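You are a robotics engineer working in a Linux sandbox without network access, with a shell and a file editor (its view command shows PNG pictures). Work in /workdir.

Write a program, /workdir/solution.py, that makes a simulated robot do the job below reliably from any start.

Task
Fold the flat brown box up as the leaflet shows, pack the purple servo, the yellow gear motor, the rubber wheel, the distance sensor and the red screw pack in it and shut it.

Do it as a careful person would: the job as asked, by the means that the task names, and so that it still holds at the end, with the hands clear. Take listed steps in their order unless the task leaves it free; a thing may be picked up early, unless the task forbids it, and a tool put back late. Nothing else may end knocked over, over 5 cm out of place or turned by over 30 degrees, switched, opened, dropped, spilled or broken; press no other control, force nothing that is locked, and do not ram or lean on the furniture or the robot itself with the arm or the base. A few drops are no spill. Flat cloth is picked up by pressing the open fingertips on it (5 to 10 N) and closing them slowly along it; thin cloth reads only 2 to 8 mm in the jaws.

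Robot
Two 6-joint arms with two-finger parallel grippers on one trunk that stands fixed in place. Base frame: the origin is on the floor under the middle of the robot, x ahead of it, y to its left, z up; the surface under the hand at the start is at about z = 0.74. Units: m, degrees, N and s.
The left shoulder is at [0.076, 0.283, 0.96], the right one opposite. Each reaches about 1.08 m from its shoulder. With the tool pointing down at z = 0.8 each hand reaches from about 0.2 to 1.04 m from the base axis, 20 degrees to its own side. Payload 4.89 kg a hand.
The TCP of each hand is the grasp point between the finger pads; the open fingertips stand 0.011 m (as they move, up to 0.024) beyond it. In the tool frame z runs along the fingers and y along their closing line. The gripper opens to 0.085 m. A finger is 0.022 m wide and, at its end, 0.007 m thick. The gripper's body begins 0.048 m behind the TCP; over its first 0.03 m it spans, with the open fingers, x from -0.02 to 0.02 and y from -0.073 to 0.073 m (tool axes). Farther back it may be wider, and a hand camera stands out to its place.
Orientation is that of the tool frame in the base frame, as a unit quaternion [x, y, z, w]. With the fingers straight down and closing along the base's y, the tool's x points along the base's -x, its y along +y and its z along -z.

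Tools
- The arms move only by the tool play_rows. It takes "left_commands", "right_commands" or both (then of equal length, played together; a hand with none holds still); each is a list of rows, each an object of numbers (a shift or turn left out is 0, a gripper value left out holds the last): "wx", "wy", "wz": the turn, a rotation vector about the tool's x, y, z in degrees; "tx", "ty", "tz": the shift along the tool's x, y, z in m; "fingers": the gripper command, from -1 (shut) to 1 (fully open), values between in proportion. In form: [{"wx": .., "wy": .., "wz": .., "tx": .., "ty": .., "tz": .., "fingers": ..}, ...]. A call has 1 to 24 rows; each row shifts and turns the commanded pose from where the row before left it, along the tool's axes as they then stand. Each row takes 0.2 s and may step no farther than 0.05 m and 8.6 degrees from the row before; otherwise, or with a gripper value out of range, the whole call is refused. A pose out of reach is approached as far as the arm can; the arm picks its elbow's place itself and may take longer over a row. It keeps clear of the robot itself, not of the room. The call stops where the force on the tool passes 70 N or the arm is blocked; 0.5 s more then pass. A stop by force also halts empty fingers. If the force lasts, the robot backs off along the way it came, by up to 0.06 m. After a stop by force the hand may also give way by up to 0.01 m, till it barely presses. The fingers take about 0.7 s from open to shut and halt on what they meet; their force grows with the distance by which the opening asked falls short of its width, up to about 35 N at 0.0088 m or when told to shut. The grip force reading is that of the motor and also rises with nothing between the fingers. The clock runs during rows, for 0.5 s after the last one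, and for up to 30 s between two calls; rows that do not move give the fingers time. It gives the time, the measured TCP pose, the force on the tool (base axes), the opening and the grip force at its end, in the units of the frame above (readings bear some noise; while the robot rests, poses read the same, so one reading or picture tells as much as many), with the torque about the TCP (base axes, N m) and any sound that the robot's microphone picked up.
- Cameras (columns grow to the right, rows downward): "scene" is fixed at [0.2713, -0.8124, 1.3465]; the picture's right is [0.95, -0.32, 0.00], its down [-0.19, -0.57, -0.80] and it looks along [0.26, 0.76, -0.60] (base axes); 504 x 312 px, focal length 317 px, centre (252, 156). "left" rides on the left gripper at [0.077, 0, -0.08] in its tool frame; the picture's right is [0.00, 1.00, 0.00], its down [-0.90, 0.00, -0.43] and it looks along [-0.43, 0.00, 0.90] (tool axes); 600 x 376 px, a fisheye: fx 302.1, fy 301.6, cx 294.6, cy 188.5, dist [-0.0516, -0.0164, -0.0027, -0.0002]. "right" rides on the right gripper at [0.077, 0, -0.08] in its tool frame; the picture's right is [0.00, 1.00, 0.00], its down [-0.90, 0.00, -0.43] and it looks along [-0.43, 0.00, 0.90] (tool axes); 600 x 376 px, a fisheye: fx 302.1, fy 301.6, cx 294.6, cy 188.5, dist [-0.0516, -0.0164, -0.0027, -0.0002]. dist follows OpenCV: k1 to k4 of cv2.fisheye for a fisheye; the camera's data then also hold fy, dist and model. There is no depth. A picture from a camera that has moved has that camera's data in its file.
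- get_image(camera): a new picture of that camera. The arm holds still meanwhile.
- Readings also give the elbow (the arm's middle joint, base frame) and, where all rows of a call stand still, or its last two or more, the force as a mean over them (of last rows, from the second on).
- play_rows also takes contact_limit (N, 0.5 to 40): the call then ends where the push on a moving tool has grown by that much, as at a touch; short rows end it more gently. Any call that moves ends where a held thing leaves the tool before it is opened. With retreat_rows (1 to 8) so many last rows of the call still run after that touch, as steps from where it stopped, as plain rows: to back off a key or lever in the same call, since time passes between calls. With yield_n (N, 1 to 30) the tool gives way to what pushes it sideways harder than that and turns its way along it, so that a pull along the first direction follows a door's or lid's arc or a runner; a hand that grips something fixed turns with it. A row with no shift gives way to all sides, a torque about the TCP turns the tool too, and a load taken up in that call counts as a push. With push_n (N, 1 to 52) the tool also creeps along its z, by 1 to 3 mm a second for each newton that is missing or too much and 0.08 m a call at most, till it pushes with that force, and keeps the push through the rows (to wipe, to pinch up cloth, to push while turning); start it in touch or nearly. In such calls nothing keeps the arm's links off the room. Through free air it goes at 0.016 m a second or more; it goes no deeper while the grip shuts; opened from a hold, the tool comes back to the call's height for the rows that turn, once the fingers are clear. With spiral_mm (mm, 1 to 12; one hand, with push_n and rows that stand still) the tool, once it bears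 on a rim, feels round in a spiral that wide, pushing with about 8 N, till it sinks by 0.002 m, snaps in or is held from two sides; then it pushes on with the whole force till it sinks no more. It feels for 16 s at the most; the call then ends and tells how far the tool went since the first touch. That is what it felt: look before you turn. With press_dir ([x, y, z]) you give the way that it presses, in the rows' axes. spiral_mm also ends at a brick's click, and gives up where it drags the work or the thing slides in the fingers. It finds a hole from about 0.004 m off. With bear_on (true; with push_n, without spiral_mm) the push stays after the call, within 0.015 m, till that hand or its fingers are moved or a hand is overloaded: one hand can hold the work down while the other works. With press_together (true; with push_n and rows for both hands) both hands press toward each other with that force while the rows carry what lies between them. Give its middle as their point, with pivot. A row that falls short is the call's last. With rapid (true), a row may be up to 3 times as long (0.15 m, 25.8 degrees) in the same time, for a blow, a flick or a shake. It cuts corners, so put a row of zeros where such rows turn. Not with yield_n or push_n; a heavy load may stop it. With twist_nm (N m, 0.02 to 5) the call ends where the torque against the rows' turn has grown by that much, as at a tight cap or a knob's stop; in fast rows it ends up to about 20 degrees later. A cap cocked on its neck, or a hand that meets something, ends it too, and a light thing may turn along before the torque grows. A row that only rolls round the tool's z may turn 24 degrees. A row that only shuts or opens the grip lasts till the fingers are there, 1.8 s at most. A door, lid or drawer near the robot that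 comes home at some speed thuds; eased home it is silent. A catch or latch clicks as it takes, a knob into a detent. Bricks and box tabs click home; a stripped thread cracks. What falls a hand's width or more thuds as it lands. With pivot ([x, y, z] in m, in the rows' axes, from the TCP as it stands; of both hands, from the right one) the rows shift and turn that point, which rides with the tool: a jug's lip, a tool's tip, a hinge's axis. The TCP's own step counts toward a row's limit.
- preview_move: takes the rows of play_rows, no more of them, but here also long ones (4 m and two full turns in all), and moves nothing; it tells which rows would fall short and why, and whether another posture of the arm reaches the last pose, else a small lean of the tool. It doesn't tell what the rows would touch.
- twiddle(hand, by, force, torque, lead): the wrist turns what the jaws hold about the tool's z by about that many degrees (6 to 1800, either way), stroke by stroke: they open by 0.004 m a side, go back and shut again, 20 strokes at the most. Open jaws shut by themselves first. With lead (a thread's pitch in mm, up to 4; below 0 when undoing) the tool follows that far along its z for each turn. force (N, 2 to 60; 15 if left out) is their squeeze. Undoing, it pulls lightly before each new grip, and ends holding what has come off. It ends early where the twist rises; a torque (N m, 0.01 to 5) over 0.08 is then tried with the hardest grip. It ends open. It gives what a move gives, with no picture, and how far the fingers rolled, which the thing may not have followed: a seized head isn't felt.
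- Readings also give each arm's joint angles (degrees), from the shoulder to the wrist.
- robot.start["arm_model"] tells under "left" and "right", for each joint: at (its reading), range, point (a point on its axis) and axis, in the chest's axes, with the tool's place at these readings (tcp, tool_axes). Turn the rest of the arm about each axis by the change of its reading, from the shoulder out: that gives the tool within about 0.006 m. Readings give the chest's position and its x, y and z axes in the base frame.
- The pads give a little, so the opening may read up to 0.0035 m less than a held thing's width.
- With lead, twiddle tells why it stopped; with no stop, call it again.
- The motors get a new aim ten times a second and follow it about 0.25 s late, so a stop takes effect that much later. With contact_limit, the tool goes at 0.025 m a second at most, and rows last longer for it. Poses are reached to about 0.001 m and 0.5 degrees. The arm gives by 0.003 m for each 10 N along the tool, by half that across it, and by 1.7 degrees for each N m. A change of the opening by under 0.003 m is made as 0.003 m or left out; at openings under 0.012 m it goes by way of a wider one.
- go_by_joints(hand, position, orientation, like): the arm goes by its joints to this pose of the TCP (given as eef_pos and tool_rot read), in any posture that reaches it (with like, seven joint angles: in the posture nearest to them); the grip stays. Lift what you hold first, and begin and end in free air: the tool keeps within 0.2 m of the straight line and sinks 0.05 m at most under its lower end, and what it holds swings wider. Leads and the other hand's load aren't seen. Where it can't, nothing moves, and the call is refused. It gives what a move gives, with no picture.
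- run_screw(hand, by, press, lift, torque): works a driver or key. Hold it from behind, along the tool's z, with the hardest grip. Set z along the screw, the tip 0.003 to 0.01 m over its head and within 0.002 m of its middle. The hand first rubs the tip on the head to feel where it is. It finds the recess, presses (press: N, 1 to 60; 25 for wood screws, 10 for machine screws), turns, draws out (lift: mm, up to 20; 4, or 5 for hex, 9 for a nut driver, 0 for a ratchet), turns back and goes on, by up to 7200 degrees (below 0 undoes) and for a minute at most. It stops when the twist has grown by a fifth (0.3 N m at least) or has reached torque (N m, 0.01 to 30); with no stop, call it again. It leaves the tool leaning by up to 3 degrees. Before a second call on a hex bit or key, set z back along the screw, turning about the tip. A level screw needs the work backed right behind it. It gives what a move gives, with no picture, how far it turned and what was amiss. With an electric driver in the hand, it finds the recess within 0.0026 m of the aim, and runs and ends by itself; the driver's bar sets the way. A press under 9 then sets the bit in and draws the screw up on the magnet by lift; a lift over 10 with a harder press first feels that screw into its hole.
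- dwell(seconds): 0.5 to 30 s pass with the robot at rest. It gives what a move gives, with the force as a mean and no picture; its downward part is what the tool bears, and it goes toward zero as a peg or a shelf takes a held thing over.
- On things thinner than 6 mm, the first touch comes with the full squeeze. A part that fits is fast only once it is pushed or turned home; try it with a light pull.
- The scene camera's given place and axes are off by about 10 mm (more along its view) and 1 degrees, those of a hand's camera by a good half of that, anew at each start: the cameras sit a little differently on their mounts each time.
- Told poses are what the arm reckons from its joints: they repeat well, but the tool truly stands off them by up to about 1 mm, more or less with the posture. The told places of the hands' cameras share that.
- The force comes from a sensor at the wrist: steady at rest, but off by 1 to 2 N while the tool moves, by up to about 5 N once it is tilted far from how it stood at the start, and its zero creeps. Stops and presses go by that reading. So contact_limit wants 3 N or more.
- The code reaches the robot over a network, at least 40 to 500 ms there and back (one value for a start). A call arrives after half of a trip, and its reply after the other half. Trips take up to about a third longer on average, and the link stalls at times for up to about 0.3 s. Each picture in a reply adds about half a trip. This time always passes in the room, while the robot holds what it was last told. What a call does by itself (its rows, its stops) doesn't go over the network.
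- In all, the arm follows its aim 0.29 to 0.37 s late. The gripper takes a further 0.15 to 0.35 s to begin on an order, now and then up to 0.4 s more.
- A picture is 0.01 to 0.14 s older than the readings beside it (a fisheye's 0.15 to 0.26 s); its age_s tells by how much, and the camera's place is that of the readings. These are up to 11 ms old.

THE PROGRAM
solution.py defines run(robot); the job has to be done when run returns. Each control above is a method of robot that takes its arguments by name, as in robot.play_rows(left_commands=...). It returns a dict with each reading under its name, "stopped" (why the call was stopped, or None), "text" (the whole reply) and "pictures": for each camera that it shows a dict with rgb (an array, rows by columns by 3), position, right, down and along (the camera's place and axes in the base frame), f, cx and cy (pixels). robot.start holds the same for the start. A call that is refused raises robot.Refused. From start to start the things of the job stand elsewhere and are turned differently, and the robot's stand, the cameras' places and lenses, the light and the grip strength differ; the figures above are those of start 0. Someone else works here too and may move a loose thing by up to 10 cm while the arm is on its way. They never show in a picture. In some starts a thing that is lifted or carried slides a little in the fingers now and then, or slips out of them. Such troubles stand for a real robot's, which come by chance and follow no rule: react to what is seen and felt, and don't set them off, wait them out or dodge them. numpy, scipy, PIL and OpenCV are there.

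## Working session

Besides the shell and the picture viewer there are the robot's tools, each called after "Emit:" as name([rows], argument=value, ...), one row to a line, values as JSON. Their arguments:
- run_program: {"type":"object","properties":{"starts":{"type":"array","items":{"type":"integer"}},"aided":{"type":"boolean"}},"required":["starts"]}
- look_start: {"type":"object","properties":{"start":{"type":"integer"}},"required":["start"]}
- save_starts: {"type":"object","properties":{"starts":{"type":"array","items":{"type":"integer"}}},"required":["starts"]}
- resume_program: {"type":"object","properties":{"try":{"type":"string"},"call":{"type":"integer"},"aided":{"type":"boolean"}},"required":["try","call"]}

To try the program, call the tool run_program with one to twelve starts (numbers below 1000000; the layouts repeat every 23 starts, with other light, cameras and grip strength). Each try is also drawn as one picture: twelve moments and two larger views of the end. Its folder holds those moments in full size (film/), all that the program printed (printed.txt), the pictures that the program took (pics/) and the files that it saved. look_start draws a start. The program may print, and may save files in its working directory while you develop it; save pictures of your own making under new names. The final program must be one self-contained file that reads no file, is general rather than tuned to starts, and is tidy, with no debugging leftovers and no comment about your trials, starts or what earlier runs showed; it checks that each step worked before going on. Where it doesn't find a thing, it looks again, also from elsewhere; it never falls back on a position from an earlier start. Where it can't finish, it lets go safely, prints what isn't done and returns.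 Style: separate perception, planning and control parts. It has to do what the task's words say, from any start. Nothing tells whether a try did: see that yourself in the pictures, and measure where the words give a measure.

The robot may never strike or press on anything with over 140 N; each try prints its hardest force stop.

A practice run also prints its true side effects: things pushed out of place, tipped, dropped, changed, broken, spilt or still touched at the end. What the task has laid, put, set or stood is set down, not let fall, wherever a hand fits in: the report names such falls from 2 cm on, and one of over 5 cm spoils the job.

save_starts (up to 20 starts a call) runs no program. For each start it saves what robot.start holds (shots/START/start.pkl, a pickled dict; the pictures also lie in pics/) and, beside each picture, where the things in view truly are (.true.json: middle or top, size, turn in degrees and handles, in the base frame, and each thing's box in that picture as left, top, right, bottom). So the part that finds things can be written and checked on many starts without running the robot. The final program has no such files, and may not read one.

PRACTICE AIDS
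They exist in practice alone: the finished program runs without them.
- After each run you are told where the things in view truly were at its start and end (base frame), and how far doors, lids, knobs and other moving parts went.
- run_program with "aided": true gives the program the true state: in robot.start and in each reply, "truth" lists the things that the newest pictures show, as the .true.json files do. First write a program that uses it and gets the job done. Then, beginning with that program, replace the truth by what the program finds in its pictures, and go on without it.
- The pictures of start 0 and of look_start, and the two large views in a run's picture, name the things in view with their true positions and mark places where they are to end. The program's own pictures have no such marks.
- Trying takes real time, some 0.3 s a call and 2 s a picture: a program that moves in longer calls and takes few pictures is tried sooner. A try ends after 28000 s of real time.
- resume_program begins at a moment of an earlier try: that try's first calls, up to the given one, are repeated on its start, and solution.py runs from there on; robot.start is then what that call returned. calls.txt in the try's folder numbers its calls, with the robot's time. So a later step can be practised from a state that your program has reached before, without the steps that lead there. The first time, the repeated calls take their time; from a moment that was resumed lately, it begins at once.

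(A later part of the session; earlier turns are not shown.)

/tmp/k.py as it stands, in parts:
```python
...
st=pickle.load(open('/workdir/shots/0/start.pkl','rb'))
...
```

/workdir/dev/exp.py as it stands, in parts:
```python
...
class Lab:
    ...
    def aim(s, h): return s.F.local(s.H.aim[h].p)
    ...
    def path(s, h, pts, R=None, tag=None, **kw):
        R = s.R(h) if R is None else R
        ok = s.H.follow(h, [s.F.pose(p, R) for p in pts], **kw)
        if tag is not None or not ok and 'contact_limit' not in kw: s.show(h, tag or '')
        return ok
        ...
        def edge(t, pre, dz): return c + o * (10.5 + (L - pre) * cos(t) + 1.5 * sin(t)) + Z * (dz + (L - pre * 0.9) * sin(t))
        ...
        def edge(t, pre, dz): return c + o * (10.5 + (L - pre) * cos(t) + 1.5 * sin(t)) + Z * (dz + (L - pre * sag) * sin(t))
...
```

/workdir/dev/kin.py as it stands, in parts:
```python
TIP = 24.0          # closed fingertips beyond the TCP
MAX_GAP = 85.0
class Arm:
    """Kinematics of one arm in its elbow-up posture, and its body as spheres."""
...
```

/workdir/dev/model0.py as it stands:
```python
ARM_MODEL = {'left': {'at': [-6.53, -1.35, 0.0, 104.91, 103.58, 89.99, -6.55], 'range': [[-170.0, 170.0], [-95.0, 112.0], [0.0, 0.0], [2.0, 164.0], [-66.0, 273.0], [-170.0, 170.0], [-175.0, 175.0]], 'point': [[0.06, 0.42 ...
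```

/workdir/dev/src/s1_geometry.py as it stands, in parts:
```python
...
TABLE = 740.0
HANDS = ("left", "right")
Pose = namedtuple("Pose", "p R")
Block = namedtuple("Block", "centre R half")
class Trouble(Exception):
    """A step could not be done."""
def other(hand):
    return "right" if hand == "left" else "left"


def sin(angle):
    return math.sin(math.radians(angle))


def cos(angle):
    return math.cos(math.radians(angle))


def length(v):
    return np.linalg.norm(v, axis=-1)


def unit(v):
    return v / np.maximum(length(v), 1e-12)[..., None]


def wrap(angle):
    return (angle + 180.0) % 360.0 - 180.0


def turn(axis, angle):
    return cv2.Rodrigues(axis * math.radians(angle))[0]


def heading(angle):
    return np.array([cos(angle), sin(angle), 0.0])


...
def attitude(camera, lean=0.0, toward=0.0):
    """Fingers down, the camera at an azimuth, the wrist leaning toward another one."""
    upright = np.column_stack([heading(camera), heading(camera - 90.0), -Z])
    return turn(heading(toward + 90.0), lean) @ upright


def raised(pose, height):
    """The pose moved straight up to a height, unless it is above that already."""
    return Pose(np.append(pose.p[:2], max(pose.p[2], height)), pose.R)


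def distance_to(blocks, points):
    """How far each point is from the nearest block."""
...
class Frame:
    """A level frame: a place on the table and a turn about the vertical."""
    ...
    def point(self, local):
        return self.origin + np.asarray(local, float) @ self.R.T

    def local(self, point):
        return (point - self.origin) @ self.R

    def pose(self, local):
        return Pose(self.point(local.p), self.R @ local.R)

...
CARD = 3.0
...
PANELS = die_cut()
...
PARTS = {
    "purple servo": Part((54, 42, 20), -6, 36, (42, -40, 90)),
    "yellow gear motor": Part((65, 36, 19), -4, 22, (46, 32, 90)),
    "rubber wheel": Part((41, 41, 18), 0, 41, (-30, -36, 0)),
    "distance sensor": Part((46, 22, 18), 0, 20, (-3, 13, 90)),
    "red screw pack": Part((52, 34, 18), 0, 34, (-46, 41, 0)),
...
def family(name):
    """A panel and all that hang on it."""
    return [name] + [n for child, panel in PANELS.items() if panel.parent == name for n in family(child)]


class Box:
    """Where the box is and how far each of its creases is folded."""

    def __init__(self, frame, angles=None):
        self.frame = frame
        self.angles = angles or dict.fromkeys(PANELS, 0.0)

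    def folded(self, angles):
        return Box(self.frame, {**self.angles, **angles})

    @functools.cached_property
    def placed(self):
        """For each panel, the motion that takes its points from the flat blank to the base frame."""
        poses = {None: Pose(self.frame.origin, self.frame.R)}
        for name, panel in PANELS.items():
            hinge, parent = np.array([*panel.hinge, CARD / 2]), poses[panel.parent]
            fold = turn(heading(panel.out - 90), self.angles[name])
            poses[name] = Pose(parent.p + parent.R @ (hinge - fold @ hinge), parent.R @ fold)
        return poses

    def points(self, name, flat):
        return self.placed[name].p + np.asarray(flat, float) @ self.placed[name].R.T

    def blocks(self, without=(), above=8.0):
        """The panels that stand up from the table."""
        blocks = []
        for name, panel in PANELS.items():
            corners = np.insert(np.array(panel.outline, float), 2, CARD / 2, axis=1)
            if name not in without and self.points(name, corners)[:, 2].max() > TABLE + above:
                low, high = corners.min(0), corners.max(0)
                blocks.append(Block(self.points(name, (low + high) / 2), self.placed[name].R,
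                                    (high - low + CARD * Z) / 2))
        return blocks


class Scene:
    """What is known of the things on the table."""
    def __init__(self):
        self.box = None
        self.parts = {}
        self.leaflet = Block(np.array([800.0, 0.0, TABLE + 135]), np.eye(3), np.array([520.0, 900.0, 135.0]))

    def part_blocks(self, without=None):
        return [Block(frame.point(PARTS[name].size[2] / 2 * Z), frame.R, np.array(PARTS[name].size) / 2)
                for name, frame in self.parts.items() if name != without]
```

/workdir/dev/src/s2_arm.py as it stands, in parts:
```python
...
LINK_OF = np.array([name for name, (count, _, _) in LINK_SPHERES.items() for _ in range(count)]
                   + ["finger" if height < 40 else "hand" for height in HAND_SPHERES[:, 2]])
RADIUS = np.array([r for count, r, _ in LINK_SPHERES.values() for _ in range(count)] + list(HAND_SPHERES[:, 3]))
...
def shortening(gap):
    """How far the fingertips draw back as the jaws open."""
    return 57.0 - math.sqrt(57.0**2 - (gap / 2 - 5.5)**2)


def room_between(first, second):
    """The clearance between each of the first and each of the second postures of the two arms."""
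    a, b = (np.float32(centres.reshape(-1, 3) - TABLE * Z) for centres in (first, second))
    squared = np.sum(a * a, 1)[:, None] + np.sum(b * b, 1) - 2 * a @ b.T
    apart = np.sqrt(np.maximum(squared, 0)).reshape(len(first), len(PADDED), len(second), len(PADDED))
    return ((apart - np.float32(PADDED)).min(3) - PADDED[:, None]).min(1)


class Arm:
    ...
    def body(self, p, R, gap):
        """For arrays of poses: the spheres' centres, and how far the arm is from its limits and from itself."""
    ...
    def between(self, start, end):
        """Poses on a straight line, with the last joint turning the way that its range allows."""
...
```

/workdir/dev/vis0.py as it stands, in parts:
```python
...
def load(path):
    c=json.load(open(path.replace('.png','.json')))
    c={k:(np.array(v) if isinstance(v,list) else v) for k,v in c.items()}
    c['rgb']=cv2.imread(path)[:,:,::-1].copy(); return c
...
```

```bash
cd /workdir/dev/src
cat > s4_strokes.py <<'E'
# ----------------------------------------------------- planning: the strokes

HOVER = 130.0       # fingertip height between strokes
CARRY = 80.0        # fingertip height with a part in the jaws
SCRAPE = -1.5       # fingertip height that keeps it pressed on the table
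BITE = 7.0          # fingertip height when it takes a part

# A stroke is one way to do something: legs of poses in the box frame, and a cost.
Stroke = namedtuple("Stroke", "cost legs gap")
# A task offers strokes for one hand and aids for the other. The stroke touches some panels and sweeps them
# through some angles. The aid must lie within a few centimetres of it along "across". The outcome gives
# the least and the usual angle that each crease keeps.
Task = namedtuple("Task", "strokes aids touched sweep across outcome")

FLOOR_SPOTS = list(itertools.product((-50, -25, 0, 25, 50), (-50, -25, 0, 30, 55)))
LID_SPOTS = list(itertools.product((-50, -25, 0, 25, 50), (-170, -200, -230, -260)))

# The outer pad's edge (b, z), the opening and the lean, as the jaws roll the inner wall over into its slots.
STRADDLE = [(165, 28, 50, 55), (125, 30, 50, 55), (105, 38, 50, 45), (88.5, 40, 50, 35), (88.5, 38, 47, 25),
            (88.5, 34, 44, 15), (88.5, 26, 40, 5), (88.5, 18, 35, 0), (88.5, 18, 20, 0), (88.5, 16, 14, 0)]


def variants(legs, face, side, offsets, swings=(0, 20, -20), gap=0.0):
    """The same stroke elsewhere along the crease, with the hand turned about or swung in its leading face."""
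    corner = NAIL if face is X else PAD
    strokes = []
    for (rank, offset), swing, flip in itertools.product(enumerate(offsets), swings, (0, 180)):
        twist = turn(face, swing) @ turn(Z, flip)
        moved = [[Pose(p + offset * side - corner * abs(sin(swing)) * R[:, 2], R @ twist) for p, R in leg]
                 for leg in legs]
        strokes.append(Stroke(0.3 * rank + abs(swing) / 20 + flip / 900, moved, gap))
    return strokes


def holds(spots):
    """Ways to pin the card to the table with the shut fingers."""
    stances = [(0.5, attitude(camera)) for camera in range(0, 360, 90)]
    stances += [(abs(lean - 22) / 20 + flip / 600, attitude(toward + flip, lean, toward))
                for lean in (15, 25, 35) for toward in range(0, 360, 45) for flip in (0, 180)]
    return [Stroke(cost + math.hypot(a, 0) / 500, [[Pose(np.array([a, b, 14.0]), R)]], 0.0)
            for a, b in spots for cost, R in stances]


def edge_lift(name, reach, rise, clear):
    """Legs that set the fingertip down beside a panel's free edge and lift that edge."""
    panel = PANELS[name]
    root, out, R = np.array([*panel.hinge, 0.0]), heading(panel.out), attitude(panel.out)
    entry = [Pose(root + (reach + PAD + 7 + clear) * out + 7 * Z, R), Pose(root + (reach + PAD + 7) * out + 2.5 * Z, R)]
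    arc = [Pose(root + (PAD + reach * cos(t) + CARD / 2 * sin(t)) * out + (SCRAPE + (reach - CARD) * sin(t)) * Z, R)
           for t in np.linspace(0, rise, 6)]
    return entry, arc


def crease_task(name, reach, lever, over, outcome, offsets=(0, 25, -25), clear=0.0):
    """Lifts a panel and folds it past its place, as the card springs back."""
    panel = PANELS[name]
    root, out, R = np.array([*panel.hinge, 0.0]), heading(panel.out), attitude(panel.out)
    entry, arc = edge_lift(name, reach, 50, clear)

    def on_face(t):
        return root + (PAD + lever * cos(t) + CARD / 2 * sin(t)) * out + (lever * sin(t) + CARD / 2 * (1 - cos(t))) * Z

    heights = np.linspace(arc[-1].p[2], on_face(90)[2], 6)[1:-1]
    fold = [root + (PAD + (reach - CARD) * cos(t) + CARD / 2 * sin(t)) * out + z * Z
            for t, z in zip((58, 66, 74, 82), heights)]
    fold += [on_face(t) for t in np.linspace(90, over, 8)]
    back = [on_face(t) + 2 * Z for t in np.linspace(over, 90, 5)]
    back.append(on_face(90) + (10 + max(reach * cos(outcome[0]), clear)) * out + 5 * Z)
    legs = [entry, arc, [Pose(p, R) for p in fold], [Pose(p, R) for p in back]]
    side = heading(panel.out + 90)
    return Task(variants(legs, X, side, offsets), holds(LID_SPOTS if panel.parent == "lid" else FLOOR_SPOTS),
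                family(name), [{name: t} for t in (90, (90 + over) / 2, over)], side, {name: outcome})


def ear_task(name, over):
    """Sweeps an ear round its upright crease."""
    hinge = np.array([*PANELS[name].hinge, 0.0])
    sa, sb, _ = np.sign(hinge)

    def behind(t):
        return hinge + 42 * np.array([-sa * sin(t - 21.6), sb * cos(t - 21.6), 0]) + 30 * Z

    stances = [(0.0, attitude(camera)) for camera in range(0, 360, 45)]
    stances += [(0.6, attitude(toward + flip, 15, toward)) for toward in range(0, 360, 45) for flip in (0, 90, 180, 270)]
    strokes = []
    for cost, R in stances:
        sweep, back = ([Pose(behind(t) + 16 * R[:, 2], R) for t in angles]
                       for angles in (np.linspace(-35, over, 16), np.linspace(over, 45, 8)))
        strokes.append(Stroke(cost, [sweep[:1], sweep[1:], back[1:]], 0.0))
    return Task(strokes, holds(FLOOR_SPOTS), [name], [{name: 90}, {name: over}], None, {name: (55, 80)})


def curl_task():
    """Lifts the far end of the front panels and pushes it back, which creases the top of the wall."""
    entry, arc = edge_lift("front wall", 109.5, 45, 0)
    push, back = ([Pose(np.array([0, b, z], float), attitude(90)) for b, z in path] for path in
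                  ([(165, 60), (140, 50), (120, 44), (99.5, 40)], [(170, 40), (195, 60)]))
    return Task(variants([entry, arc, push, back], X, X, (0, 12, -12)), holds(FLOOR_SPOTS), family("front wall"),
                [{"front wall": 30, "wall top": 130}], X, {"front wall": (-5, 7), "wall top": (45, 69)})


def lock_task():
    """Takes the front wall and the inner wall between the jaws and closes them on each other."""
    poses = []
    for b, z, gap, lean in STRADDLE:
        R = attitude(180, lean, 90)
        poses.append(Pose(np.array([0, b, z]) + gap / 2 * np.array([0, -cos(lean), sin(lean)])
                          + shortening(gap) * R[:, 2], R))
    return Task(variants([poses[:1], poses[1:]], Y, X, (0,), (0, 15, -15), STRADDLE[0][2]), holds(FLOOR_SPOTS),
                family("front wall") + [name for name in PANELS if "front ear" in name],
                [{"front wall": 90, "wall top": t} for t in (60, 90, 135)], X, {"front wall": (83, 89.5)})


def behind_lid(wall, lid, radius, lean):
    """The back of the fingers against the outside of the lid, or of the back wall where the radius is negative."""
    slope = wall + lid
    normal = np.array([0, sin(slope), cos(slope)])
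    crease = np.array([0, -86.5 - 53.2 * cos(wall), CARD / 2 + 53.2 * sin(wall)])
    touch = crease + radius * np.array([0, -cos(slope), sin(slope)]) - CARD / 2 * normal
    front, up = np.array([0, cos(lean), sin(lean)]), np.array([0, -sin(lean), cos(lean)])
    corner = max((NAIL * front, KNUCKLE * front + 6.5 * up, -NAIL * front), key=lambda v: v @ normal)
    return Pose(touch - corner, attitude(180, lean, 270))


def over_crease(lean, height):
    """The back of the fingers rolling over the top edge of the upright back wall."""
    front, up = np.array([0, cos(lean), sin(lean)]), np.array([0, -sin(lean), cos(lean)])
    return Pose(np.array([0, -89.9, 54.7]) - KNUCKLE * front - height * up, attitude(180, lean, 270))


def from_behind(points, lean):
    return [Pose(np.array([0, b, z], float), attitude(180, lean, 270)) for b, z in points]


def lid_task():
    """Raises the lid by its flap, so that it stays ajar for a finger."""
    arc = [(-144.7 - 181 * cos(t), 181 * sin(t) - 3) for t in np.linspace(6.5, 70, 9)]
    legs = [from_behind(points, 42) for points in ([(-365, 17)], arc, arc[-2:-5:-1] + [(-350, 110)])]
    return Task(variants(legs, Y, X, (0, 25, -25)), holds(FLOOR_SPOTS), family("back wall"),
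                [{"back wall": 25, "lid": 60}], None, {"lid": (9, 16)})


def back_wall_task():
    """Scoops the lid up, slides down to its root and pushes the back wall upright."""
    scoop = from_behind([(-292, 25)] + [(-139.7 - 154 * cos(t), 154 * sin(t)) for t in np.linspace(12, 45, 5)], 50)
    slide = [behind_lid(*state, 50) for state in ((8, 50, 145), (8, 63, 140), (8, 63, 60), (10, 62, 20))]
    push = [behind_lid(wall, lid, 8, 45) for wall, lid in ((15, 58), (28, 52), (42, 46), (58, 42), (74, 39), (90, 37))]
    legs = [from_behind([(-350, 25)], 50), scoop + slide + push, push[-2:1:-1] + from_behind([(-235, 45)], 45)]
    return Task(variants(legs, Y, X, (0, 25, -25)), holds(FLOOR_SPOTS), family("back wall"),
                [{"back wall": 90, "lid": 40}], None, {"back wall": (28, 40), "lid": (15, 33)})


def shut_task():
    """One hand brings the back wall and the lid over; the other stops the box, then tucks the flap in."""
    wall = [behind_lid(angle, 0, -13, lean) for angle, lean in ((28, 50), (45, 42), (60, 35), (75, 25), (88, 10))]
    roll = [over_crease(*state) for state in ((0, 20), (-10, 20), (-20, 20), (-30, 20), (-34, 10), (-36, 0))]
    lid = [behind_lid(80, 75, radius, lean) for radius, lean in ((25, -25), (45, -5), (65, 10))]
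    enter, seat = ([behind_lid(90, angle, 59, 10) for angle in angles] for angles in ((70, 78), (85, 92)))
    legs = [from_behind([(-235, 30)], 50), from_behind([(-160, 16)], 50) + wall + roll + lid, enter, seat]

    def in_front(points, lean):
        return [Pose(np.array([0, b, z], float), attitude(90, lean, 90)) for b, z in points]

    aids = [in_front([(120, 45)], 45), in_front([(97, 36)], 45),
            in_front([(140, 40), (150, 84)], 45) + in_front([(135, 84)], 8),
            in_front([(102.5, 81.5), (97.5, 73.5), (91, 66.5), (83, 61.5)], 8), in_front([(110, 72), (150, 100)], 8)]
    return Task(variants(legs, Y, X, (0, 20, -20)), variants(aids, X, X, (0, 20, -20)), list(PANELS), [], X,
                {"back wall": (84, 90), "lid": (86, 90)})


def grasps(name):
    """Ways to take a part across its width, in the part's own frame."""
    part = PARTS[name]
    turns = range(0, 180, 30) if part.size[0] == part.size[1] else [0]
    return [stroke for angle in turns for stroke in
            variants([[Pose(np.array([part.grip, 0, BITE - shortening(part.width)]), attitude(angle))]], Y, X, (0,),
                     (0, 15, -15, 30, -30, 40, -40), part.size[1] + 20)]


E
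cat > s5_planner.py <<'E'
# ------------------------------------------- planning: choices and free ways

COMFORT = 25.0      # clearance beyond which more is of no use
PARK = {"left": Pose(np.array([400.0, 480.0, TABLE + 330]), attitude(180)),
        "right": Pose(np.array([400.0, -560.0, TABLE + 330]), attitude(180))}


def strain(room):
    return np.where(room < 0, np.inf, 8 * np.maximum(1 - room / COMFORT, 0) ** 2)


def stacked(poses):
    return Pose(np.array([pose.p for pose in poses]), np.array([pose.R for pose in poses]))


def samples(stroke):
    """A few poses that stand for a stroke, with two on the way down to it and one above its end."""
    poses = [pose for leg in stroke.legs for pose in leg]
    kept = sorted({*np.linspace(0, len(poses) - 1, min(len(poses), 9)).round().astype(int),
                   *np.cumsum([len(leg) for leg in stroke.legs]) - 1})
    return stacked([raised(poses[0], HOVER), raised(poses[0], HOVER / 2), *(poses[k] for k in kept),
                    raised(poses[-1], HOVER)])


class Planner:
    """Chooses the strokes that leave the arms most room, and finds the ways between them."""

    def __init__(self, arms, scene):
        self.arms = arms
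        self.scene = scene

    def room(self, hand, poses, gap, walls, touching):
        """The arm's spheres and their least clearance at each pose; touching fingers are left out."""
        centres, room = self.arms[hand].body(*poses, gap)
        near = centres[..., -len(HAND_SPHERES):, :]
        table = np.where(FINGERS, 1e3, centres[..., 2] - TABLE - RADIUS).min(-1)
        card = (distance_to(walls, near) - HAND_SPHERES[:, 3] + 1e3 * touching * FINGERS[-len(HAND_SPHERES):]).min(-1)
        leaflet = (distance_to([self.scene.leaflet], centres) - RADIUS).min(-1) - 6
        return centres, np.minimum.reduce([room, 3 * table, 3 * card, leaflet])

    def rate(self, hand, strokes, frame, walls, touching=False, taking=None):
        """The cost of each stroke for a hand, and the arm's spheres along it."""
        p, R = stacked([samples(stroke) for stroke in strokes])
        centres, room = self.room(hand, Pose(frame.point(p), frame.R @ R), strokes[0].gap, walls, touching)
        near = centres[..., -len(HAND_SPHERES):, :]
        parts = (distance_to(self.scene.part_blocks(taking), near) - HAND_SPHERES[:, 3]).min((-1, -2))
        crowding = 10 * np.maximum(1 - parts / 8, 0) ** 2
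        return np.array([stroke.cost for stroke in strokes]) + strain(room.min(-1)) + crowding, centres

    def pair(self, task, box):
        """The cost of the best way to do a task, the working hand, its stroke and the other hand's aid."""
        swept = [block for angles in [{}] + task.sweep for block in box.folded(angles).blocks()] if task.sweep else []
        spots = np.array([aid.legs[0][0].p for aid in task.aids])
        best = (np.inf, None, None, None)
        for hand in HANDS:
            costs, bodies = self.rate(hand, task.strokes, box.frame, box.blocks(task.touched), touching=True)
            if costs.min() >= best[0]:
                continue
            aid_costs, aid_bodies = self.rate(other(hand), task.aids, box.frame, swept)
            for k in np.argsort(costs)[:16]:
                total = costs[k] + aid_costs
                if task.across is not None:
                    offset = np.abs((spots - task.strokes[k].legs[0][0].p) @ task.across)
                    total += np.where(offset > 40, np.inf, offset / 60)
                hopeful = np.argsort(total)[:np.sum(total < best[0])]
                for some in np.array_split(hopeful, len(hopeful) // 100 + 1):
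                    if some.size and total[some[0]] < best[0]:
                        total[some] += strain(self.apart(bodies[k], aid_bodies[some]))
                        j = some[np.argmin(total[some])]
                        if total[j] < best[0]:
                            best = (total[j], hand, task.strokes[k], task.aids[j])
        return best

    @staticmethod
    def apart(worker, aids):
        """The clearance between a stroke and each aid: while the aid goes down, and while the stroke runs."""
        waiting = room_between(worker[:1], np.concatenate(aids)).reshape(len(aids), -1)
        working = room_between(worker, np.concatenate(aids[:, 2:-1])).min(0).reshape(len(aids), -1)
        return np.minimum(waiting.min(1), working.min(1))

    def transfer(self, name, box):
        """The cost of the best way to pack a part, the hand, its grasp, and the part's place in the box frame."""
        strokes, (a, b, angle) = grasps(name), PARTS[name].slot
        walls, best = box.blocks(), (np.inf, None, None, None)
        for hand in HANDS:
            taking = self.rate(hand, strokes, self.scene.parts[name], walls, taking=name)[0]
            for flip in range(0, 360, 30 if PARTS[name].size[0] == PARTS[name].size[1] else 180):
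                fitting = [abs((turn(Z, flip) @ stroke.legs[0][0].R[:, 1]) @ Y) > 0.99 for stroke in strokes]
                narrow = [stroke._replace(gap=PARTS[name].width + 8) for stroke in strokes]
                placing = self.rate(hand, narrow, box.frame.moved(a, b, angle + flip, CARD), walls, True, name)[0]
                total = np.where(fitting, taking + placing, np.inf)
                if total.min() < best[0]:
                    best = (total.min(), hand, strokes[np.argmin(total)], (a, b, angle + flip, CARD))
        return best

    def route(self, hand, start, end, gap, partner):
        """The lowest roomy way over to a pose, and its least clearance."""
        walls = self.scene.box.blocks() if self.scene.box else []
        ways = []
        for height in (0, 190, 260, 340):
            first, last = (raised(pose, max(start.p[2], end.p[2], TABLE + height)) for pose in (start, end))
            across = self.arms[hand].between(first, last)
            upright = [Pose(p, low.R) for low, high in ((start, first), (end, last)) for p in np.linspace(low.p, high.p, 5)]
            centres, room = self.room(hand, stacked(upright + across), gap, walls, False)
            room = np.minimum(room, room_between(centres, partner)[:, 0])
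            ways.append((room.min() - min(room[0], room[5], COMFORT / 2) + COMFORT / 2, [first, *across, end]))
            if ways[-1][0] >= COMFORT / 2 - 1:
                break
        return max(ways, key=lambda way: way[0])

    def arrange(self, poses, gaps, targets):
        """Moves, hand by hand, to the targets; a hand that is in the other's way goes aside first."""
        orders = []
        for count, first in itertools.product(range(3), HANDS):
            aside = [(hand, PARK[hand]) for hand in (other(first), first)[:count]]
            now, moves, least = dict(poses), [], np.inf
            for hand, target in aside + [(hand, targets[hand]) for hand in (first, other(first)) if hand in targets]:
                partner = self.arms[other(hand)].body(*stacked([now[other(hand)]]), gaps[other(hand)])[0]
                room, way = self.route(hand, now[hand], target, gaps[hand], partner)
                now[hand], least = target, min(least, room)
                moves.append((hand, way))
            if least >= COMFORT / 2 - 1:
                return moves
            orders.append((least, moves))
        least, moves = max(orders, key=lambda order: order[0])
        if least < 0:
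            raise Trouble("the arms find no free way")
        return moves


E
cd ..; cat > feas.py <<'E'
import sys,json,time
for f in ('s1_geometry','s2_arm','s4_strokes','s5_planner'): exec(open(f'src/{f}.py').read())
exec(open('model0.py').read())
def truth(k):
    T={}
    for c in ('scene','left','right'):
        for t in json.load(open(f'../shots/{k}/pics/000_{c}.true.json'))['things']: T[t['name']]=t
    return T
GUESS={2:(330,-150,-78),4:(340,-150,-78),18:(330,-230,-120),22:(330,-330,-110)}
def leaflet_block(F):
    R=F.R@turn(X,63); return Block(F.point([0,-96.5+67.4,132.5]),R,np.array([210,148.5,2.]))
def scene_of(k):
    T=truth(k); s=Scene(); b=T['flat brown box']; s.box=Box(Frame(b['centre'][0]*1000,b['centre'][1]*1000,wrap(b['yaw']-180)))
    for n in PARTS: s.parts[n]=Frame(T[n]['centre'][0]*1000,T[n]['centre'][1]*1000,T[n]['yaw'])
    t=T.get('box leaflet'); F=Frame(t['centre'][0]*1000,t['centre'][1]*1000,t['yaw']) if t else s.box.frame.moved(*GUESS[k])
    s.leaflet=leaflet_block(F); return s
ARMS={h:Arm(ARM_MODEL[h],np.array([0,0,960.]),1 if h=='left' else -1) for h in HANDS}
def tasks():
    t=[(n[:1]+'s',crease_task(n+' side',53.5,41,163,(68,80),(0,25,-25,50,-50))) for n in ('far','near')]
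    t+=[(n[:1]+e[:1]+'e',ear_task(f'{n} {e} ear',150)) for e in ('front','back') for n in ('far','near')]
    t+=[('curl',curl_task()),('fw',crease_task('front wall',55,41,92,(35,48),clear=42)),('lock',lock_task())]
    t+=[(n[:1]+'w',crease_task(n+' wing',43.5,33,176,(85,91),(0,20,40))) for n in ('far','near')]
    t+=[('flap',crease_task('flap',45.3,34,102,(35,51))),('lid',lid_task()),('bw',back_wall_task())]
    return t
if __name__=='__main__':
  TS=tasks(); SH=shut_task()
  print('  ',*[f'{n:>5}' for n,_ in TS],*[f'{n.split()[-1][:5]:>5}' for n in PARTS],' shut')
  for k in map(int,sys.argv[1:]) if sys.argv[1:] else range(23):
    s=scene_of(k); P=Planner(ARMS,s); out=[]; t0=time.time()
    f=lambda r: f"{r[1][0]}{r[0]:4.1f}" if r[1] else '  ---'
    for n,t in TS:
        out.append(f(P.pair(t,s.box))); s.box=s.box.folded({a:v[1] for a,v in t.outcome.items()})
        if n=='lock': s.box=s.box.folded({'wall top':90,'inner wall':90,'far side':89,'near side':89,'far front ear':90,'near front ear':90})
    for n in PARTS:
        r=P.transfer(n,s.box); out.append(f(r)); s.parts.pop(n)
    out.append(f(P.pair(SH,s.box)))
    print(f'{k:2d}',*out,f'{time.time()-t0:.0f}s',flush=True)
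E
python3 feas.py
```

```text
      fs    ns   ffe   nfe   fbe   nbe  curl    fw  lock    fw    nw  flap   lid    bw servo motor wheel senso  pack  shut
 0 l 0.3 r 0.3 l 0.1 l 0.1 r 0.1 r 0.1 l 0.2 l 0.2 l 0.1 r 1.4 r 9.7 r 0.2 r 0.1   ---   ---   --- l 1.1 l 0.0   --- r 2.2 14s
 1 l 0.7 l 1.2 l 0.1 l 0.1 r 0.1 r 0.8 l 1.7 l 0.2 l 0.1 r 1.6 r 2.0 r 0.2 r 0.1   ---   ---   --- l 1.1 r 0.0   --- r 2.6 15s
 2 l 1.0 r 0.4 l 0.1 l 0.2 r 0.1 r 0.1 l 0.2 l 0.2 l 0.1 r11.3 r 1.2 r 0.5   ---   ---   ---   --- l 1.1   ---   --- r 4.7 10s
 3 r 0.3 l 0.4 l 0.1 l 0.1 r 0.1 r 0.8 l 0.2 l 0.2 l 0.1 r 1.6   --- r 1.2 r 0.3   ---   ---   --- l 1.1 l 0.0   --- r 2.2 13s
 4 r 1.0 l 0.7 r 1.3 l 0.1 r 0.1 r 0.1 l 0.2 l 0.2 l 0.1 r 1.0 r 3.5 r 0.2 r 0.1   ---   ---   --- l 1.1 r 2.6   --- r 2.2 9s
 5 l 0.3 r 0.3 l 0.1 l 0.1 r 0.1 r 0.1 l 0.2 l 0.2 l 0.1 l 1.3 l 1.9 r 0.2 r 0.1   ---   ---   --- l 1.1 l 0.0   --- r 2.2 14s
 6 l 0.3 l 0.3 l 0.1 l 0.1 r 0.1 r 0.1 l 0.2 l 0.2 l 0.1 l 0.9 r 1.7 r 1.2 r 0.4   ---   ---   --- l 1.1 r 0.0   --- r 2.8 14s
 7 r 1.0 r 0.7 l 0.1 l 0.1 r 0.1 r 0.1 l 0.2 l 0.2 l 0.1 r 1.4 l 9.8 r 0.2 r 0.1   ---   ---   --- l 1.1 l 0.0   --- r 2.0 14s
 8 l 1.0 l 0.3 l 0.1 l 0.1 r 0.1 r 0.4 l 0.2 l 0.2 l 0.1 r 1.4   --- r 1.2 r 0.7   ---   ---   --- l 1.1 l 0.0   --- r 2.2 14s
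 9 l 0.7 r 0.7 l 0.1 l 0.1 r 0.1 r 0.1 l 0.2 l 0.2 l 0.1 l 8.9 r 2.7 r 0.2 r 0.1   ---   ---   --- l 1.1 l 0.0   --- r 2.0 13s
10 l 0.3 r 0.3 l 0.1 l 0.1 r 0.1 r 0.8 l 0.2 l 0.2 l 0.9 r 1.9   --- r 1.2 r 0.3   ---   ---   --- l 1.1 l 0.0   --- r 5.9 13s
11 l 1.3 r 0.7 l 0.1 l 0.1 r 0.1 r 0.8 l 0.2 l 0.2 l 0.1 r 1.9   --- r 0.2 r 0.1   ---   ---   --- l 1.1 r 0.0   --- r 2.2 13s
12 l 0.3 r 0.4 l 0.1 l 0.1 r 0.1 r 0.6 l 0.2 l 0.2 l 0.1 r 1.5   --- r 0.5 r 0.1   ---   ---   --- l 1.1 r 0.0   --- r 2.2 13s
13 l 1.3 l 0.7 l 0.1 l 0.1 r 0.1 r 0.1 l 0.2 l 0.2 l 0.1 r 1.4 l 1.2 r 0.2 r 0.1   ---   ---   --- l 1.1 r 0.0   --- r 2.2 13s
14 l 0.3 r 0.3 l 0.1 l 0.1 r 0.1 r 0.1 l 0.6 l 0.2 l 0.1 r 1.9 r 0.6 r 0.2 r 0.1   ---   ---   --- l 1.1 l 1.9   --- r 2.0 13s
15 l 1.3 r 0.4 l 0.1 l 0.1 r 0.1 r 0.8 l 0.2 l 0.2 l 0.1 r 1.6   --- r 0.2 r 0.1   ---   ---   --- l 1.1 l 0.0   --- r 2.2 13s
16 l 0.3 l 0.3 l 0.1 l 0.1 r 0.1 r 0.1 l 0.2 l 0.2 l 0.1 r 0.6 l 1.6 r 0.5 r 0.4   ---   ---   --- l 1.1 l 0.0   --- r 2.2 12s
17 r 2.4 r 0.6 l 0.1 l 0.1 r 0.1 r 0.8 l 0.2 l 0.2 l 0.1 r 2.2   --- r 1.2 r 0.7   ---   ---   --- l 1.1 l 0.4   --- r 2.2 14s
18 l 0.3 r 0.3 l 0.1 r 0.1 l 0.8 r 0.1 l 0.2 l 0.2 l 0.3 l 2.0 r 0.8   ---   ---   ---   ---   --- l 1.1 l 0.0   ---   --- 9s
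19   --- l 0.7 l 0.1 l 0.1 r 0.1 r 0.8 l 0.2 l 0.2 l 0.1 r 2.3   --- r 1.2 r 0.3   ---   ---   --- l 1.1 l 0.0   --- r 2.2 12s
20 l 0.8 l 0.3 l 0.1 l 0.1 r 0.1 r 0.8 l 0.2 l 0.2 l 0.1 r 1.8   --- r 1.2 r 0.3   ---   ---   --- l 1.1 l 0.0   --- r 2.2 12s
21 r 1.0 r 0.3 l 0.1 l 0.1 r 0.1 r 0.1 l 0.2 l 0.2 l 0.1   --- r 1.2 r 0.2 r 0.1   ---   ---   --- l 1.1 l 0.0   --- r 2.0 13s
22 l 0.3 r 1.4 l 0.1 l 0.1 r 0.1 r 0.1 l 0.2 l 0.2 l 0.1 r 1.0 r 0.6 r 0.2 r 0.1   ---   ---   --- l 1.1 l 0.0   --- r 2.0 13s
```

```bash
cd /workdir/dev; cat > dbg1.py <<'E'
exec(open('feas.py').read().split("if __name__")[0])
np.set_printoptions(suppress=True, linewidth=200, precision=1)
TS=dict(tasks())
def upto(k,name):
    s=scene_of(k)
    for n,t in tasks():
        if n==name: return s,t
        s.box=s.box.folded({a:v[1] for a,v in t.outcome.items()})
        if n=='lock': s.box=s.box.folded({'wall top':90,'inner wall':90,'far side':89,'near side':89,'far front ear':90,'near front ear':90})
def why(s,hand,st,walls,touching):
    P=Planner(ARMS,s); p,R=samples(st); po=Pose(s.box.frame.point(p),s.box.frame.R@R)
    c,ease=ARMS[hand].body(*po,st.gap); near=c[...,-len(HAND_SPHERES):,:]
    print('ease',ease); print('table',np.where(FINGERS,1e3,c[...,2]-TABLE-RADIUS).min(-1))
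    print('card',(distance_to(walls, near) - HAND_SPHERES[:, 3] + 1e3 * touching * FINGERS[-len(HAND_SPHERES):]).min(-1))
    print('leaf',(distance_to([s.leaflet], c) - RADIUS).min(-1) - 6)
if __name__=='__main__':
  s,t=upto(0,'bw'); P=Planner(ARMS,s); box=s.box
  print(P.rate('right',t.strokes,box.frame,box.blocks(t.touched),True)[0])
  swept=[b for a in [{}]+t.sweep for b in box.folded(a).blocks()]
  c=P.rate('left',t.aids,box.frame,swept)[0]; print(np.sort(c)[:5])
  why(s,'right',t.strokes[0],box.blocks(t.touched),True)
  why(s,'left',Stroke(0,[[Pose(np.array([0,30,14.]),attitude(90,35,90))]],0),swept,False)
  for k in (3,8,10,11,15,17,19,20):
    s,t=upto(k,'nw'); P=Planner(ARMS,s); box=s.box
    swept=[b for a in [{}]+t.sweep for b in box.folded(a).blocks()]
    print(k,*[f"{h} {P.rate(h,t.strokes,box.frame,box.blocks(t.touched),True)[0].min():.1f} hold {P.rate(other(h),t.aids,box.frame,swept)[0].min():.1f}" for h in HANDS])
E
python3 dbg1.py
```

```text
[0.  0.5 1.  1.2 inf inf 0.3 1.5 1.3 1.5 inf inf 3.7 3.9 1.6 1.8 inf inf]
[inf inf inf inf inf]
ease [90.8 87.  81.5 62.5 59.1 51.6 33.8 32.3 36.7 38.1 35.4 45.6 52.8]
table [60.  60.  29.6 36.7 60.  60.  19.8 31.1 60.  60.  60.  55.8 60. ]
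card [295.7 277.4 272.9 214.2 201.6 157.5  76.   64.7  50.9  41.5  57.  158.5 193.1]
leaf [363.2 345.1 333.8 318.8 335.4 333.5 287.9 289.4 297.2 294.5 297.2 315.2 343. ]
ease [167.2 163.  161.7 167.2]
table [60.  60.  41.2 60. ]
card [-9.2 -6.8 -0.8 -9.2]
leaf [271.1 241.8 220.  271.1]
3 left 0.0 hold 0.1 right inf hold 0.1
8 left 0.0 hold 0.1 right inf hold 0.1
10 left 0.0 hold 0.1 right inf hold 0.1
11 left 0.0 hold 0.1 right inf hold 0.1
15 left 0.0 hold 0.1 right inf hold 0.1
17 left 0.0 hold 0.1 right inf hold 0.1
19 left 0.0 hold 0.1 right inf hold 0.1
20 left 0.0 hold 0.1 right inf hold 0.1
```

```bash
cd /workdir/dev; python3 - <<'E'
import re
p='src/s2_arm.py'; s=open(p).read()
s=s.replace('"finger" if height < 40 else "hand"','"finger" if height < 60 else "hand"'); open(p,'w').write(s)
p='src/s4_strokes.py'; s=open(p).read()
s=s.replace('BITE = 7.0 ','BITE = 9.0 '); open(p,'w').write(s)
p='src/s5_planner.py'; s=open(p).read()
s=s.replace('''        swept = [block for angles in [{}] + task.sweep for block in box.folded(angles).blocks()] if task.sweep else []
''','''        swept = [block for angles in task.sweep for block in box.folded(angles).blocks(only=task.touched)]
''')
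s=s.replace('''self.rate(other(hand), task.aids, box.frame, swept)
''','''self.rate(other(hand), task.aids, box.frame, box.blocks(), not task.sweep)
            aid_costs += strain(3 * (distance_to(swept, aid_bodies[:, 2]) - RADIUS).min(-1))
''')
s=s.replace('box.blocks(task.touched), touching=True','box.blocks(untouched), touching=True')
s=s.replace('''        spots = np.array([aid''','''        untouched = [name for name in PANELS if name not in task.touched]
        spots = np.array([aid''').replace('.blocks(only=task.touched)','.blocks(task.touched)')
open(p,'w').write(s)
p='src/s1_geometry.py'; s=open(p).read()
s=s.replace('''    def blocks(self, without=(), above=8.0):
        """The panels that stand up from the table."""
        blocks = []
        for name, panel in PANELS.items():
            corners = np.insert(np.array(panel.outline, float), 2, CARD / 2, axis=1)
            if name not in without and self.points(name, corners)[:, 2].max() > TABLE + above:''','''    def blocks(self, names=PANELS):
        """Those of the panels that stand up from the table."""
        blocks = []
        for name in names:
            corners = np.insert(np.array(PANELS[name].outline, float), 2, CARD / 2, axis=1)
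            if self.points(name, corners)[:, 2].max() > TABLE + 8:''')
open(p,'w').write(s)
E
python3 feas.py 0 2 4 10 19
```

```text
      fs    ns   ffe   nfe   fbe   nbe  curl    fw  lock    fw    nw  flap   lid    bw servo motor wheel senso  pack  shut
 0 l 0.3 r 0.3 l 0.1 l 0.1 r 0.1 r 0.1 l 0.2 l 0.2 l 0.1 r 1.4 r 9.7 r 0.2 r 0.1 r 2.7 l 0.0 l 0.0 l 0.0 l 0.0 l 0.4 r 2.2 12s
 2 l 1.0 r 0.4 l 0.1 l 0.2 r 0.1 r 0.1 l 0.2 l 0.2 l 0.1 r11.3 r 1.2 r 0.5   ---   --- l 0.0 l 0.0 l 0.0   --- l 0.4 r 4.7 8s
 4 r 1.0 l 0.7 r 1.3 l 0.1 r 0.1 r 0.1 l 0.2 l 0.2 l 0.1 r 1.0 r 3.5 r 0.2 r 0.1 r 2.7 r 0.0 r 5.1 r 0.0 r 2.5 l 0.4 r 2.2 6s
10 l 0.3 r 0.3 l 0.1 l 0.1 r 0.1 r 0.8 l 0.2 l 0.2 l 0.9 r 1.9   --- r 1.2 r 0.3 r 3.7 l 0.0 l 0.0 l 0.0 l 0.0 l 0.4 r 5.9 10s
19   --- l 0.7 l 0.1 l 0.1 r 0.1 r 0.8 l 0.2 l 0.2 l 0.1 r 2.3   --- r 1.2 r 0.3 r 3.7 l 0.0 r 0.0 l 0.0 l 0.0 l 0.4 r 2.2 11s
```

```bash
cd /workdir; df -h . | tail -1; ls runs/036_start0 ; ls runs/036_start0/pics | head -8; du -sh runs; head -5 runs/036_start0/calls.txt; python3 - <<'E'
import json,glob
names=set()
for f in glob.glob('/workdir/shots/*/pics/*.true.json'):
    for t in json.load(open(f))['things']: names.add(t['name'])
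print(sorted(names))
E
```

```text
/dev/vda        252G  1.7G   80G   2% /
calls.txt
film
film.png
pics
printed.txt
solution.py
206_scene.json
206_scene.png
208_scene.json
208_scene.png
210_scene.json
210_scene.png
212_scene.json
212_scene.png
221M	runs
1 1.7 s play_rows
2 3.6 s play_rows
3 7.7 s play_rows
4 10.3 s play_rows
5 15.8 s play_rows
['box leaflet', 'distance sensor', 'door', 'door lever', 'flat brown box', 'flat brown box back wall', 'flat brown box front wall', 'flat brown box inner wall', 'flat brown box inside', 'flat brown box left back ear', 'flat brown box left front ear', 'flat brown box left lid wing', 'flat brown box left side', 'flat brown box lid', 'flat brown box lid flap', 'flat brown box right back ear', 'flat brown box right front ear', 'flat brown box right lid wing', 'flat brown box right side', 'flat brown box wall top', 'purple servo', 'red screw pack', 'rubber wheel', 'yellow gear motor']
```

```bash
cd /workdir/dev/src
cat > s6_control.py <<'E'
# ------------------------------------------------------------------- control

GIVE = 0.35         # how far a fingertip lags behind its aim, for each newton against it


def tip_pose(reading, hand):
    R = Rotation.from_quat(reading[hand + "_tool_rot"]).as_matrix()
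    return Pose(np.array(reading[hand + "_eef_pos"]) * 1000 + TIP * R[:, 2], R)


def rows_between(start, end, step):
    a, b = (pose.p - TIP * pose.R[:, 2] for pose in (start, end))
    twist = Rotation.from_matrix(start.R.T @ end.R).as_rotvec()
    count = math.ceil(max(length(b - a) / step, math.degrees(length(twist)) / 8.0) - 0.02)
    rows, R = [], start.R
    for _ in range(count):
        values = [*(R.T @ (b - a) / count / 1000), *np.degrees(twist / count)]
        rows.append({key: float(v) for key, v in zip(("tx", "ty", "tz", "wx", "wy", "wz"), values)})
        R = R @ cv2.Rodrigues(twist / count)[0]
    return rows


def jaw_command(gap):
    return float(np.clip(2 * gap / MAX_GAP - 1, -1, 1))


class Hands:
    """Moves the hands by rows. It keeps each hand's aim, and its trail since it was last in free air."""

    def __init__(self, robot):
        self.robot = robot
        self.reading = robot.start
        self.aim = {hand: self.pose(hand) for hand in HANDS}
        self.trail = {hand: [] for hand in HANDS}

    def pose(self, hand):
        return tip_pose(self.reading, hand)

    def force(self, hand):
        return np.array(self.reading[hand + "_force"])

    def gap(self, hand):
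        return max(self.reading[hand + "_finger_gap"] * 1000, 0.0)

    def play(self, hand, rows, **options):
        """Tells whether all rows ran."""
        for first in range(0, len(rows), 24):
            try:
                self.reading = self.robot.play_rows(**{hand + "_commands": rows[first:first + 24]}, **options)
            except self.robot.Refused as refusal:
                raise Trouble(f"the {hand} arm refused a move: {refusal}") from None
            if self.reading["stopped"]:
                return False
        return True

    def follow(self, hand, poses, step, limit=None, gaps=None):
        """Passes through the poses, by at most a step in each row; tells whether it got to the last."""
        rows, last = [], self.aim[hand]
        for k, pose in enumerate(poses):
            leg = rows_between(last, pose, step) or [{} for _ in range(4 if gaps else 0)]
            if gaps and gaps[k] != gaps[k + 1]:
                for row, gap in zip(leg, np.linspace(gaps[k], gaps[k + 1], len(leg) + 1)[1:]):
                    row["fingers"] = jaw_command(gap)
            rows += leg
            last = pose
        done = not rows or self.play(hand, rows + [{}], **({"contact_limit": limit} if limit else {}))
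        self.aim[hand] = last if done else self.pose(hand)
        return done

    def travel(self, hand, poses, step=40.0):
        """Moves through free air."""
        done = self.follow(hand, poses, step)
        self.aim[hand], self.trail[hand] = self.pose(hand), []
        if not done or length(self.aim[hand].p - poses[-1].p) > 8:
            raise Trouble(f"the {hand} hand did not arrive")

    def trace(self, hand, poses, step=8.0, limit=35, gaps=None):
        """Moves in touch with the work."""
        self.trail[hand] += [self.aim[hand], *poses]
        if not self.follow(hand, poses, step, limit, gaps) or length(self.pose(hand).p - poses[-1].p) > 16:
            raise Trouble(f"the {hand} hand is blocked")

    def descend(self, hand, pose):
        """Comes down to a pose, feeling its way over the last part."""
        above = raised(pose, max(pose.p[2] + 12, TABLE + 62))
        self.trail[hand] += [self.aim[hand], above]
        if not self.follow(hand, [above], 30.0):
            raise Trouble(f"the {hand} hand is blocked")
        self.trace(hand, [pose], limit=8)

    def shift(self, hand, by, step, limit=None):
        return self.follow(hand, [Pose(self.aim[hand].p + by, self.aim[hand].R)], step, limit)

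    def rise(self, hand, height=HOVER):
        """Lifts the hand off its work."""
        if self.force(hand)[2] > 12:
            self.shift(hand, 25 * Z, 12.0)
            self.aim[hand] = self.pose(hand)
        self.travel(hand, [raised(self.aim[hand], TABLE + height)], 25.0)

    def back_out(self, hand):
        """Goes back along the trail, from its first pose that is near the hand."""
        if self.trail[hand]:
            apart = length(stacked(self.trail[hand]).p - self.pose(hand).p)
            here = np.argmax(apart < apart.min() + 5)
            self.aim[hand] = Pose(self.pose(hand).p - GIVE * self.force(hand), self.pose(hand).R)
            self.follow(hand, self.trail[hand][:here][::-1], 12.0, 40)
            self.aim[hand] = self.pose(hand)
        self.rise(hand)

    def set_gap(self, hand, gap):
        """Opens or shuts the jaws; tells the opening that they come to."""
        self.play(hand, [{"fingers": jaw_command(gap)}])
        return self.gap(hand)

    def bear_down(self, hand, force):
        """Presses straight down and keeps that push while the other hand works."""
        self.play(hand, [{}] * 10, push_n=force, press_dir=(self.pose(hand).R.T @ -Z).tolist(), bear_on=True)
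        self.aim[hand] = self.pose(hand)
        if self.force(hand)[2] < 0.6 * force:
            raise Trouble(f"the {hand} hand finds nothing to hold down")

    def scrape(self, hand):
        """Sets the fingertips on the table; past the table's edge they stay level with its top."""
        before = self.force(hand)[2]
        self.shift(hand, (SCRAPE - 2.5) * Z, 1.0)
        if self.force(hand)[2] - before < 1.5:
            self.shift(hand, 1.5 * Z, 2.0)

    def lever(self, hand, arc, direction, force):
        """Pushes against a free edge and carries it along an arc; tells whether it still bears on it."""
        R = self.aim[hand].R
        rows = [{}] * 10 + [row for a, b in itertools.pairwise(arc) for row in rows_between(Pose(a.p, R), Pose(b.p, R), 45)]
        self.trail[hand] += arc
        done = self.play(hand, rows, push_n=force, press_dir=(R.T @ direction).tolist())
        self.aim[hand] = Pose(self.pose(hand).p - GIVE * self.force(hand), self.pose(hand).R)
        return done and self.force(hand) @ -direction > 1.5


E
cat > s7_job.py <<'E'
# ------------------------------------------------------------------- the job

TRIES = 4
HOLD_FORCE = 45
LEVER_FORCE = 17
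LOCKED_WALL = 12.0  # most that the front wall measures across once its tabs are home


class Job:
    """The steps of the job, each tried again until it is seen to have worked."""

    def __init__(self, robot):
        chest = np.array(robot.start["chest position"]) * 1000
        arms = {hand: Arm(robot.start["arm_model"][hand], chest, side) for hand, side in zip(HANDS, (1, -1))}
        self.scene = Scene()
        self.eyes = Eyes(robot, arms, self.scene)
        self.planner = Planner(arms, self.scene)
        self.hands = Hands(robot)

    # Moves that all steps share

    def go(self, targets, step=40.0):
        poses = {hand: self.hands.aim[hand] for hand in HANDS}
        gaps = {hand: self.hands.gap(hand) for hand in HANDS}
        for hand, way in self.planner.arrange(poses, gaps, targets):
            self.hands.travel(hand, way, step)

    def legs(self, stroke):
        return [[self.scene.box.frame.pose(pose) for pose in leg] for leg in stroke.legs]

    def ready(self, strokes):
        """Brings each hand over its stroke, the others aside; tells whether the box is still where it was."""
        before = self.scene.box.frame
        self.go({**PARK, **{hand: raised(self.legs(stroke)[0][0], TABLE + HOVER) for hand, stroke in strokes.items()}})
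        for hand, stroke in strokes.items():
            if abs(self.hands.gap(hand) - stroke.gap) > 2:
                self.hands.set_gap(hand, stroke.gap)
        self.eyes.watch_box()
        return before.apart(self.scene.box.frame, 200) < 12

    def let_go(self):
        """Frees both hands from whatever they are doing, the working one before the one that holds."""
        for hand in sorted(HANDS, key=lambda hand: self.hands.force(hand)[2]):
            if self.hands.trail[hand] and 3 < self.hands.gap(hand) < 70:
                self.hands.set_gap(hand, self.hands.gap(hand) + 15)
            self.hands.back_out(hand)

    def persist(self, step):
        """Runs a step until it reports success, looking afresh after any trouble."""
        reason = "it did not hold"
        for attempt in range(TRIES):
            try:
                if step(attempt):
                    return
            except Trouble as trouble:
                reason = str(trouble)
                self.let_go()
                self.look_round()
        raise Trouble(reason)

    # Finding things

    def look_from(self, poses):
        """Takes pictures from those of the poses that a hand can get to."""
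        views = []
        for targets in poses:
            try:
                self.go(targets)
            except Trouble:
                continue
            views += self.eyes.views(targets)
        return views

    def survey(self):
        for hand in HANDS:
            self.hands.travel(hand, [raised(self.hands.aim[hand], TABLE + 330)])
            self.hands.set_gap(hand, 0)
        views = self.eyes.views(["scene"])
        for poses in overviews():
            views += self.look_from(poses)
            if self.eyes.find_blank(views) and self.eyes.find_leaflet(views):
                break
        if self.scene.box is None:
            raise Trouble("the flat box is not to be seen")
        views += self.look_from(self.planner.close_views())
        self.eyes.calibrate(views)
        self.eyes.find_table(views)
        self.eyes.find_parts(views)

    def look_round(self, names=PARTS):
        """Looks for the box and the parts anew, from high up and then from elsewhere."""
        views = self.eyes.views(["scene"])
        for poses in overviews():
            views += self.look_from(poses)
            self.eyes.find_box(views)
            if self.eyes.find_parts(views) >= set(names):
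                break

    # Folding

    def plan(self, task):
        """Brings the hands to a task, after dragging the box elsewhere if it is cramped where it is."""
        for _ in range(TRIES):
            cost, hand, stroke, aid = self.planner.pair(task, self.scene.box)
            drag = self.planner.relocation(task, cost)
            if drag:
                self.drag(*drag)
            elif hand is None:
                raise Trouble("the arms have no room for it")
            elif self.ready({hand: stroke, other(hand): aid}):
                return hand, stroke, aid
        raise Trouble("the box does not stay in place")

    def drag(self, hand, stroke, shift):
        if self.ready({hand: stroke}):
            (entry,), way = self.legs(stroke)
            self.hands.descend(hand, entry)
            if self.hands.set_gap(hand, 0) < 1:
                raise Trouble("the wall is not in the jaws")
            self.hands.trace(hand, way, limit=15)
            self.scene.box = Box(self.scene.box.frame.moved(*shift), self.scene.box.angles)
            self.hands.set_gap(hand, stroke.gap)
            self.hands.rise(hand)
            self.eyes.watch_box()

    def fold(self, make_task, work):
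        """One hand holds the card down while the other works; a retry folds a little farther."""
        def step(attempt):
            task = make_task(5 * attempt)
            hand, stroke, aid = self.plan(task)
            self.hands.descend(other(hand), self.legs(aid)[0][0])
            self.hands.bear_down(other(hand), HOLD_FORCE)
            self.hands.descend(hand, self.legs(stroke)[0][0])
            work(hand, self.legs(stroke), task)
            self.hands.rise(hand)
            self.hands.rise(other(hand))
            return self.check(task)

        self.persist(step)

    def check(self, task):
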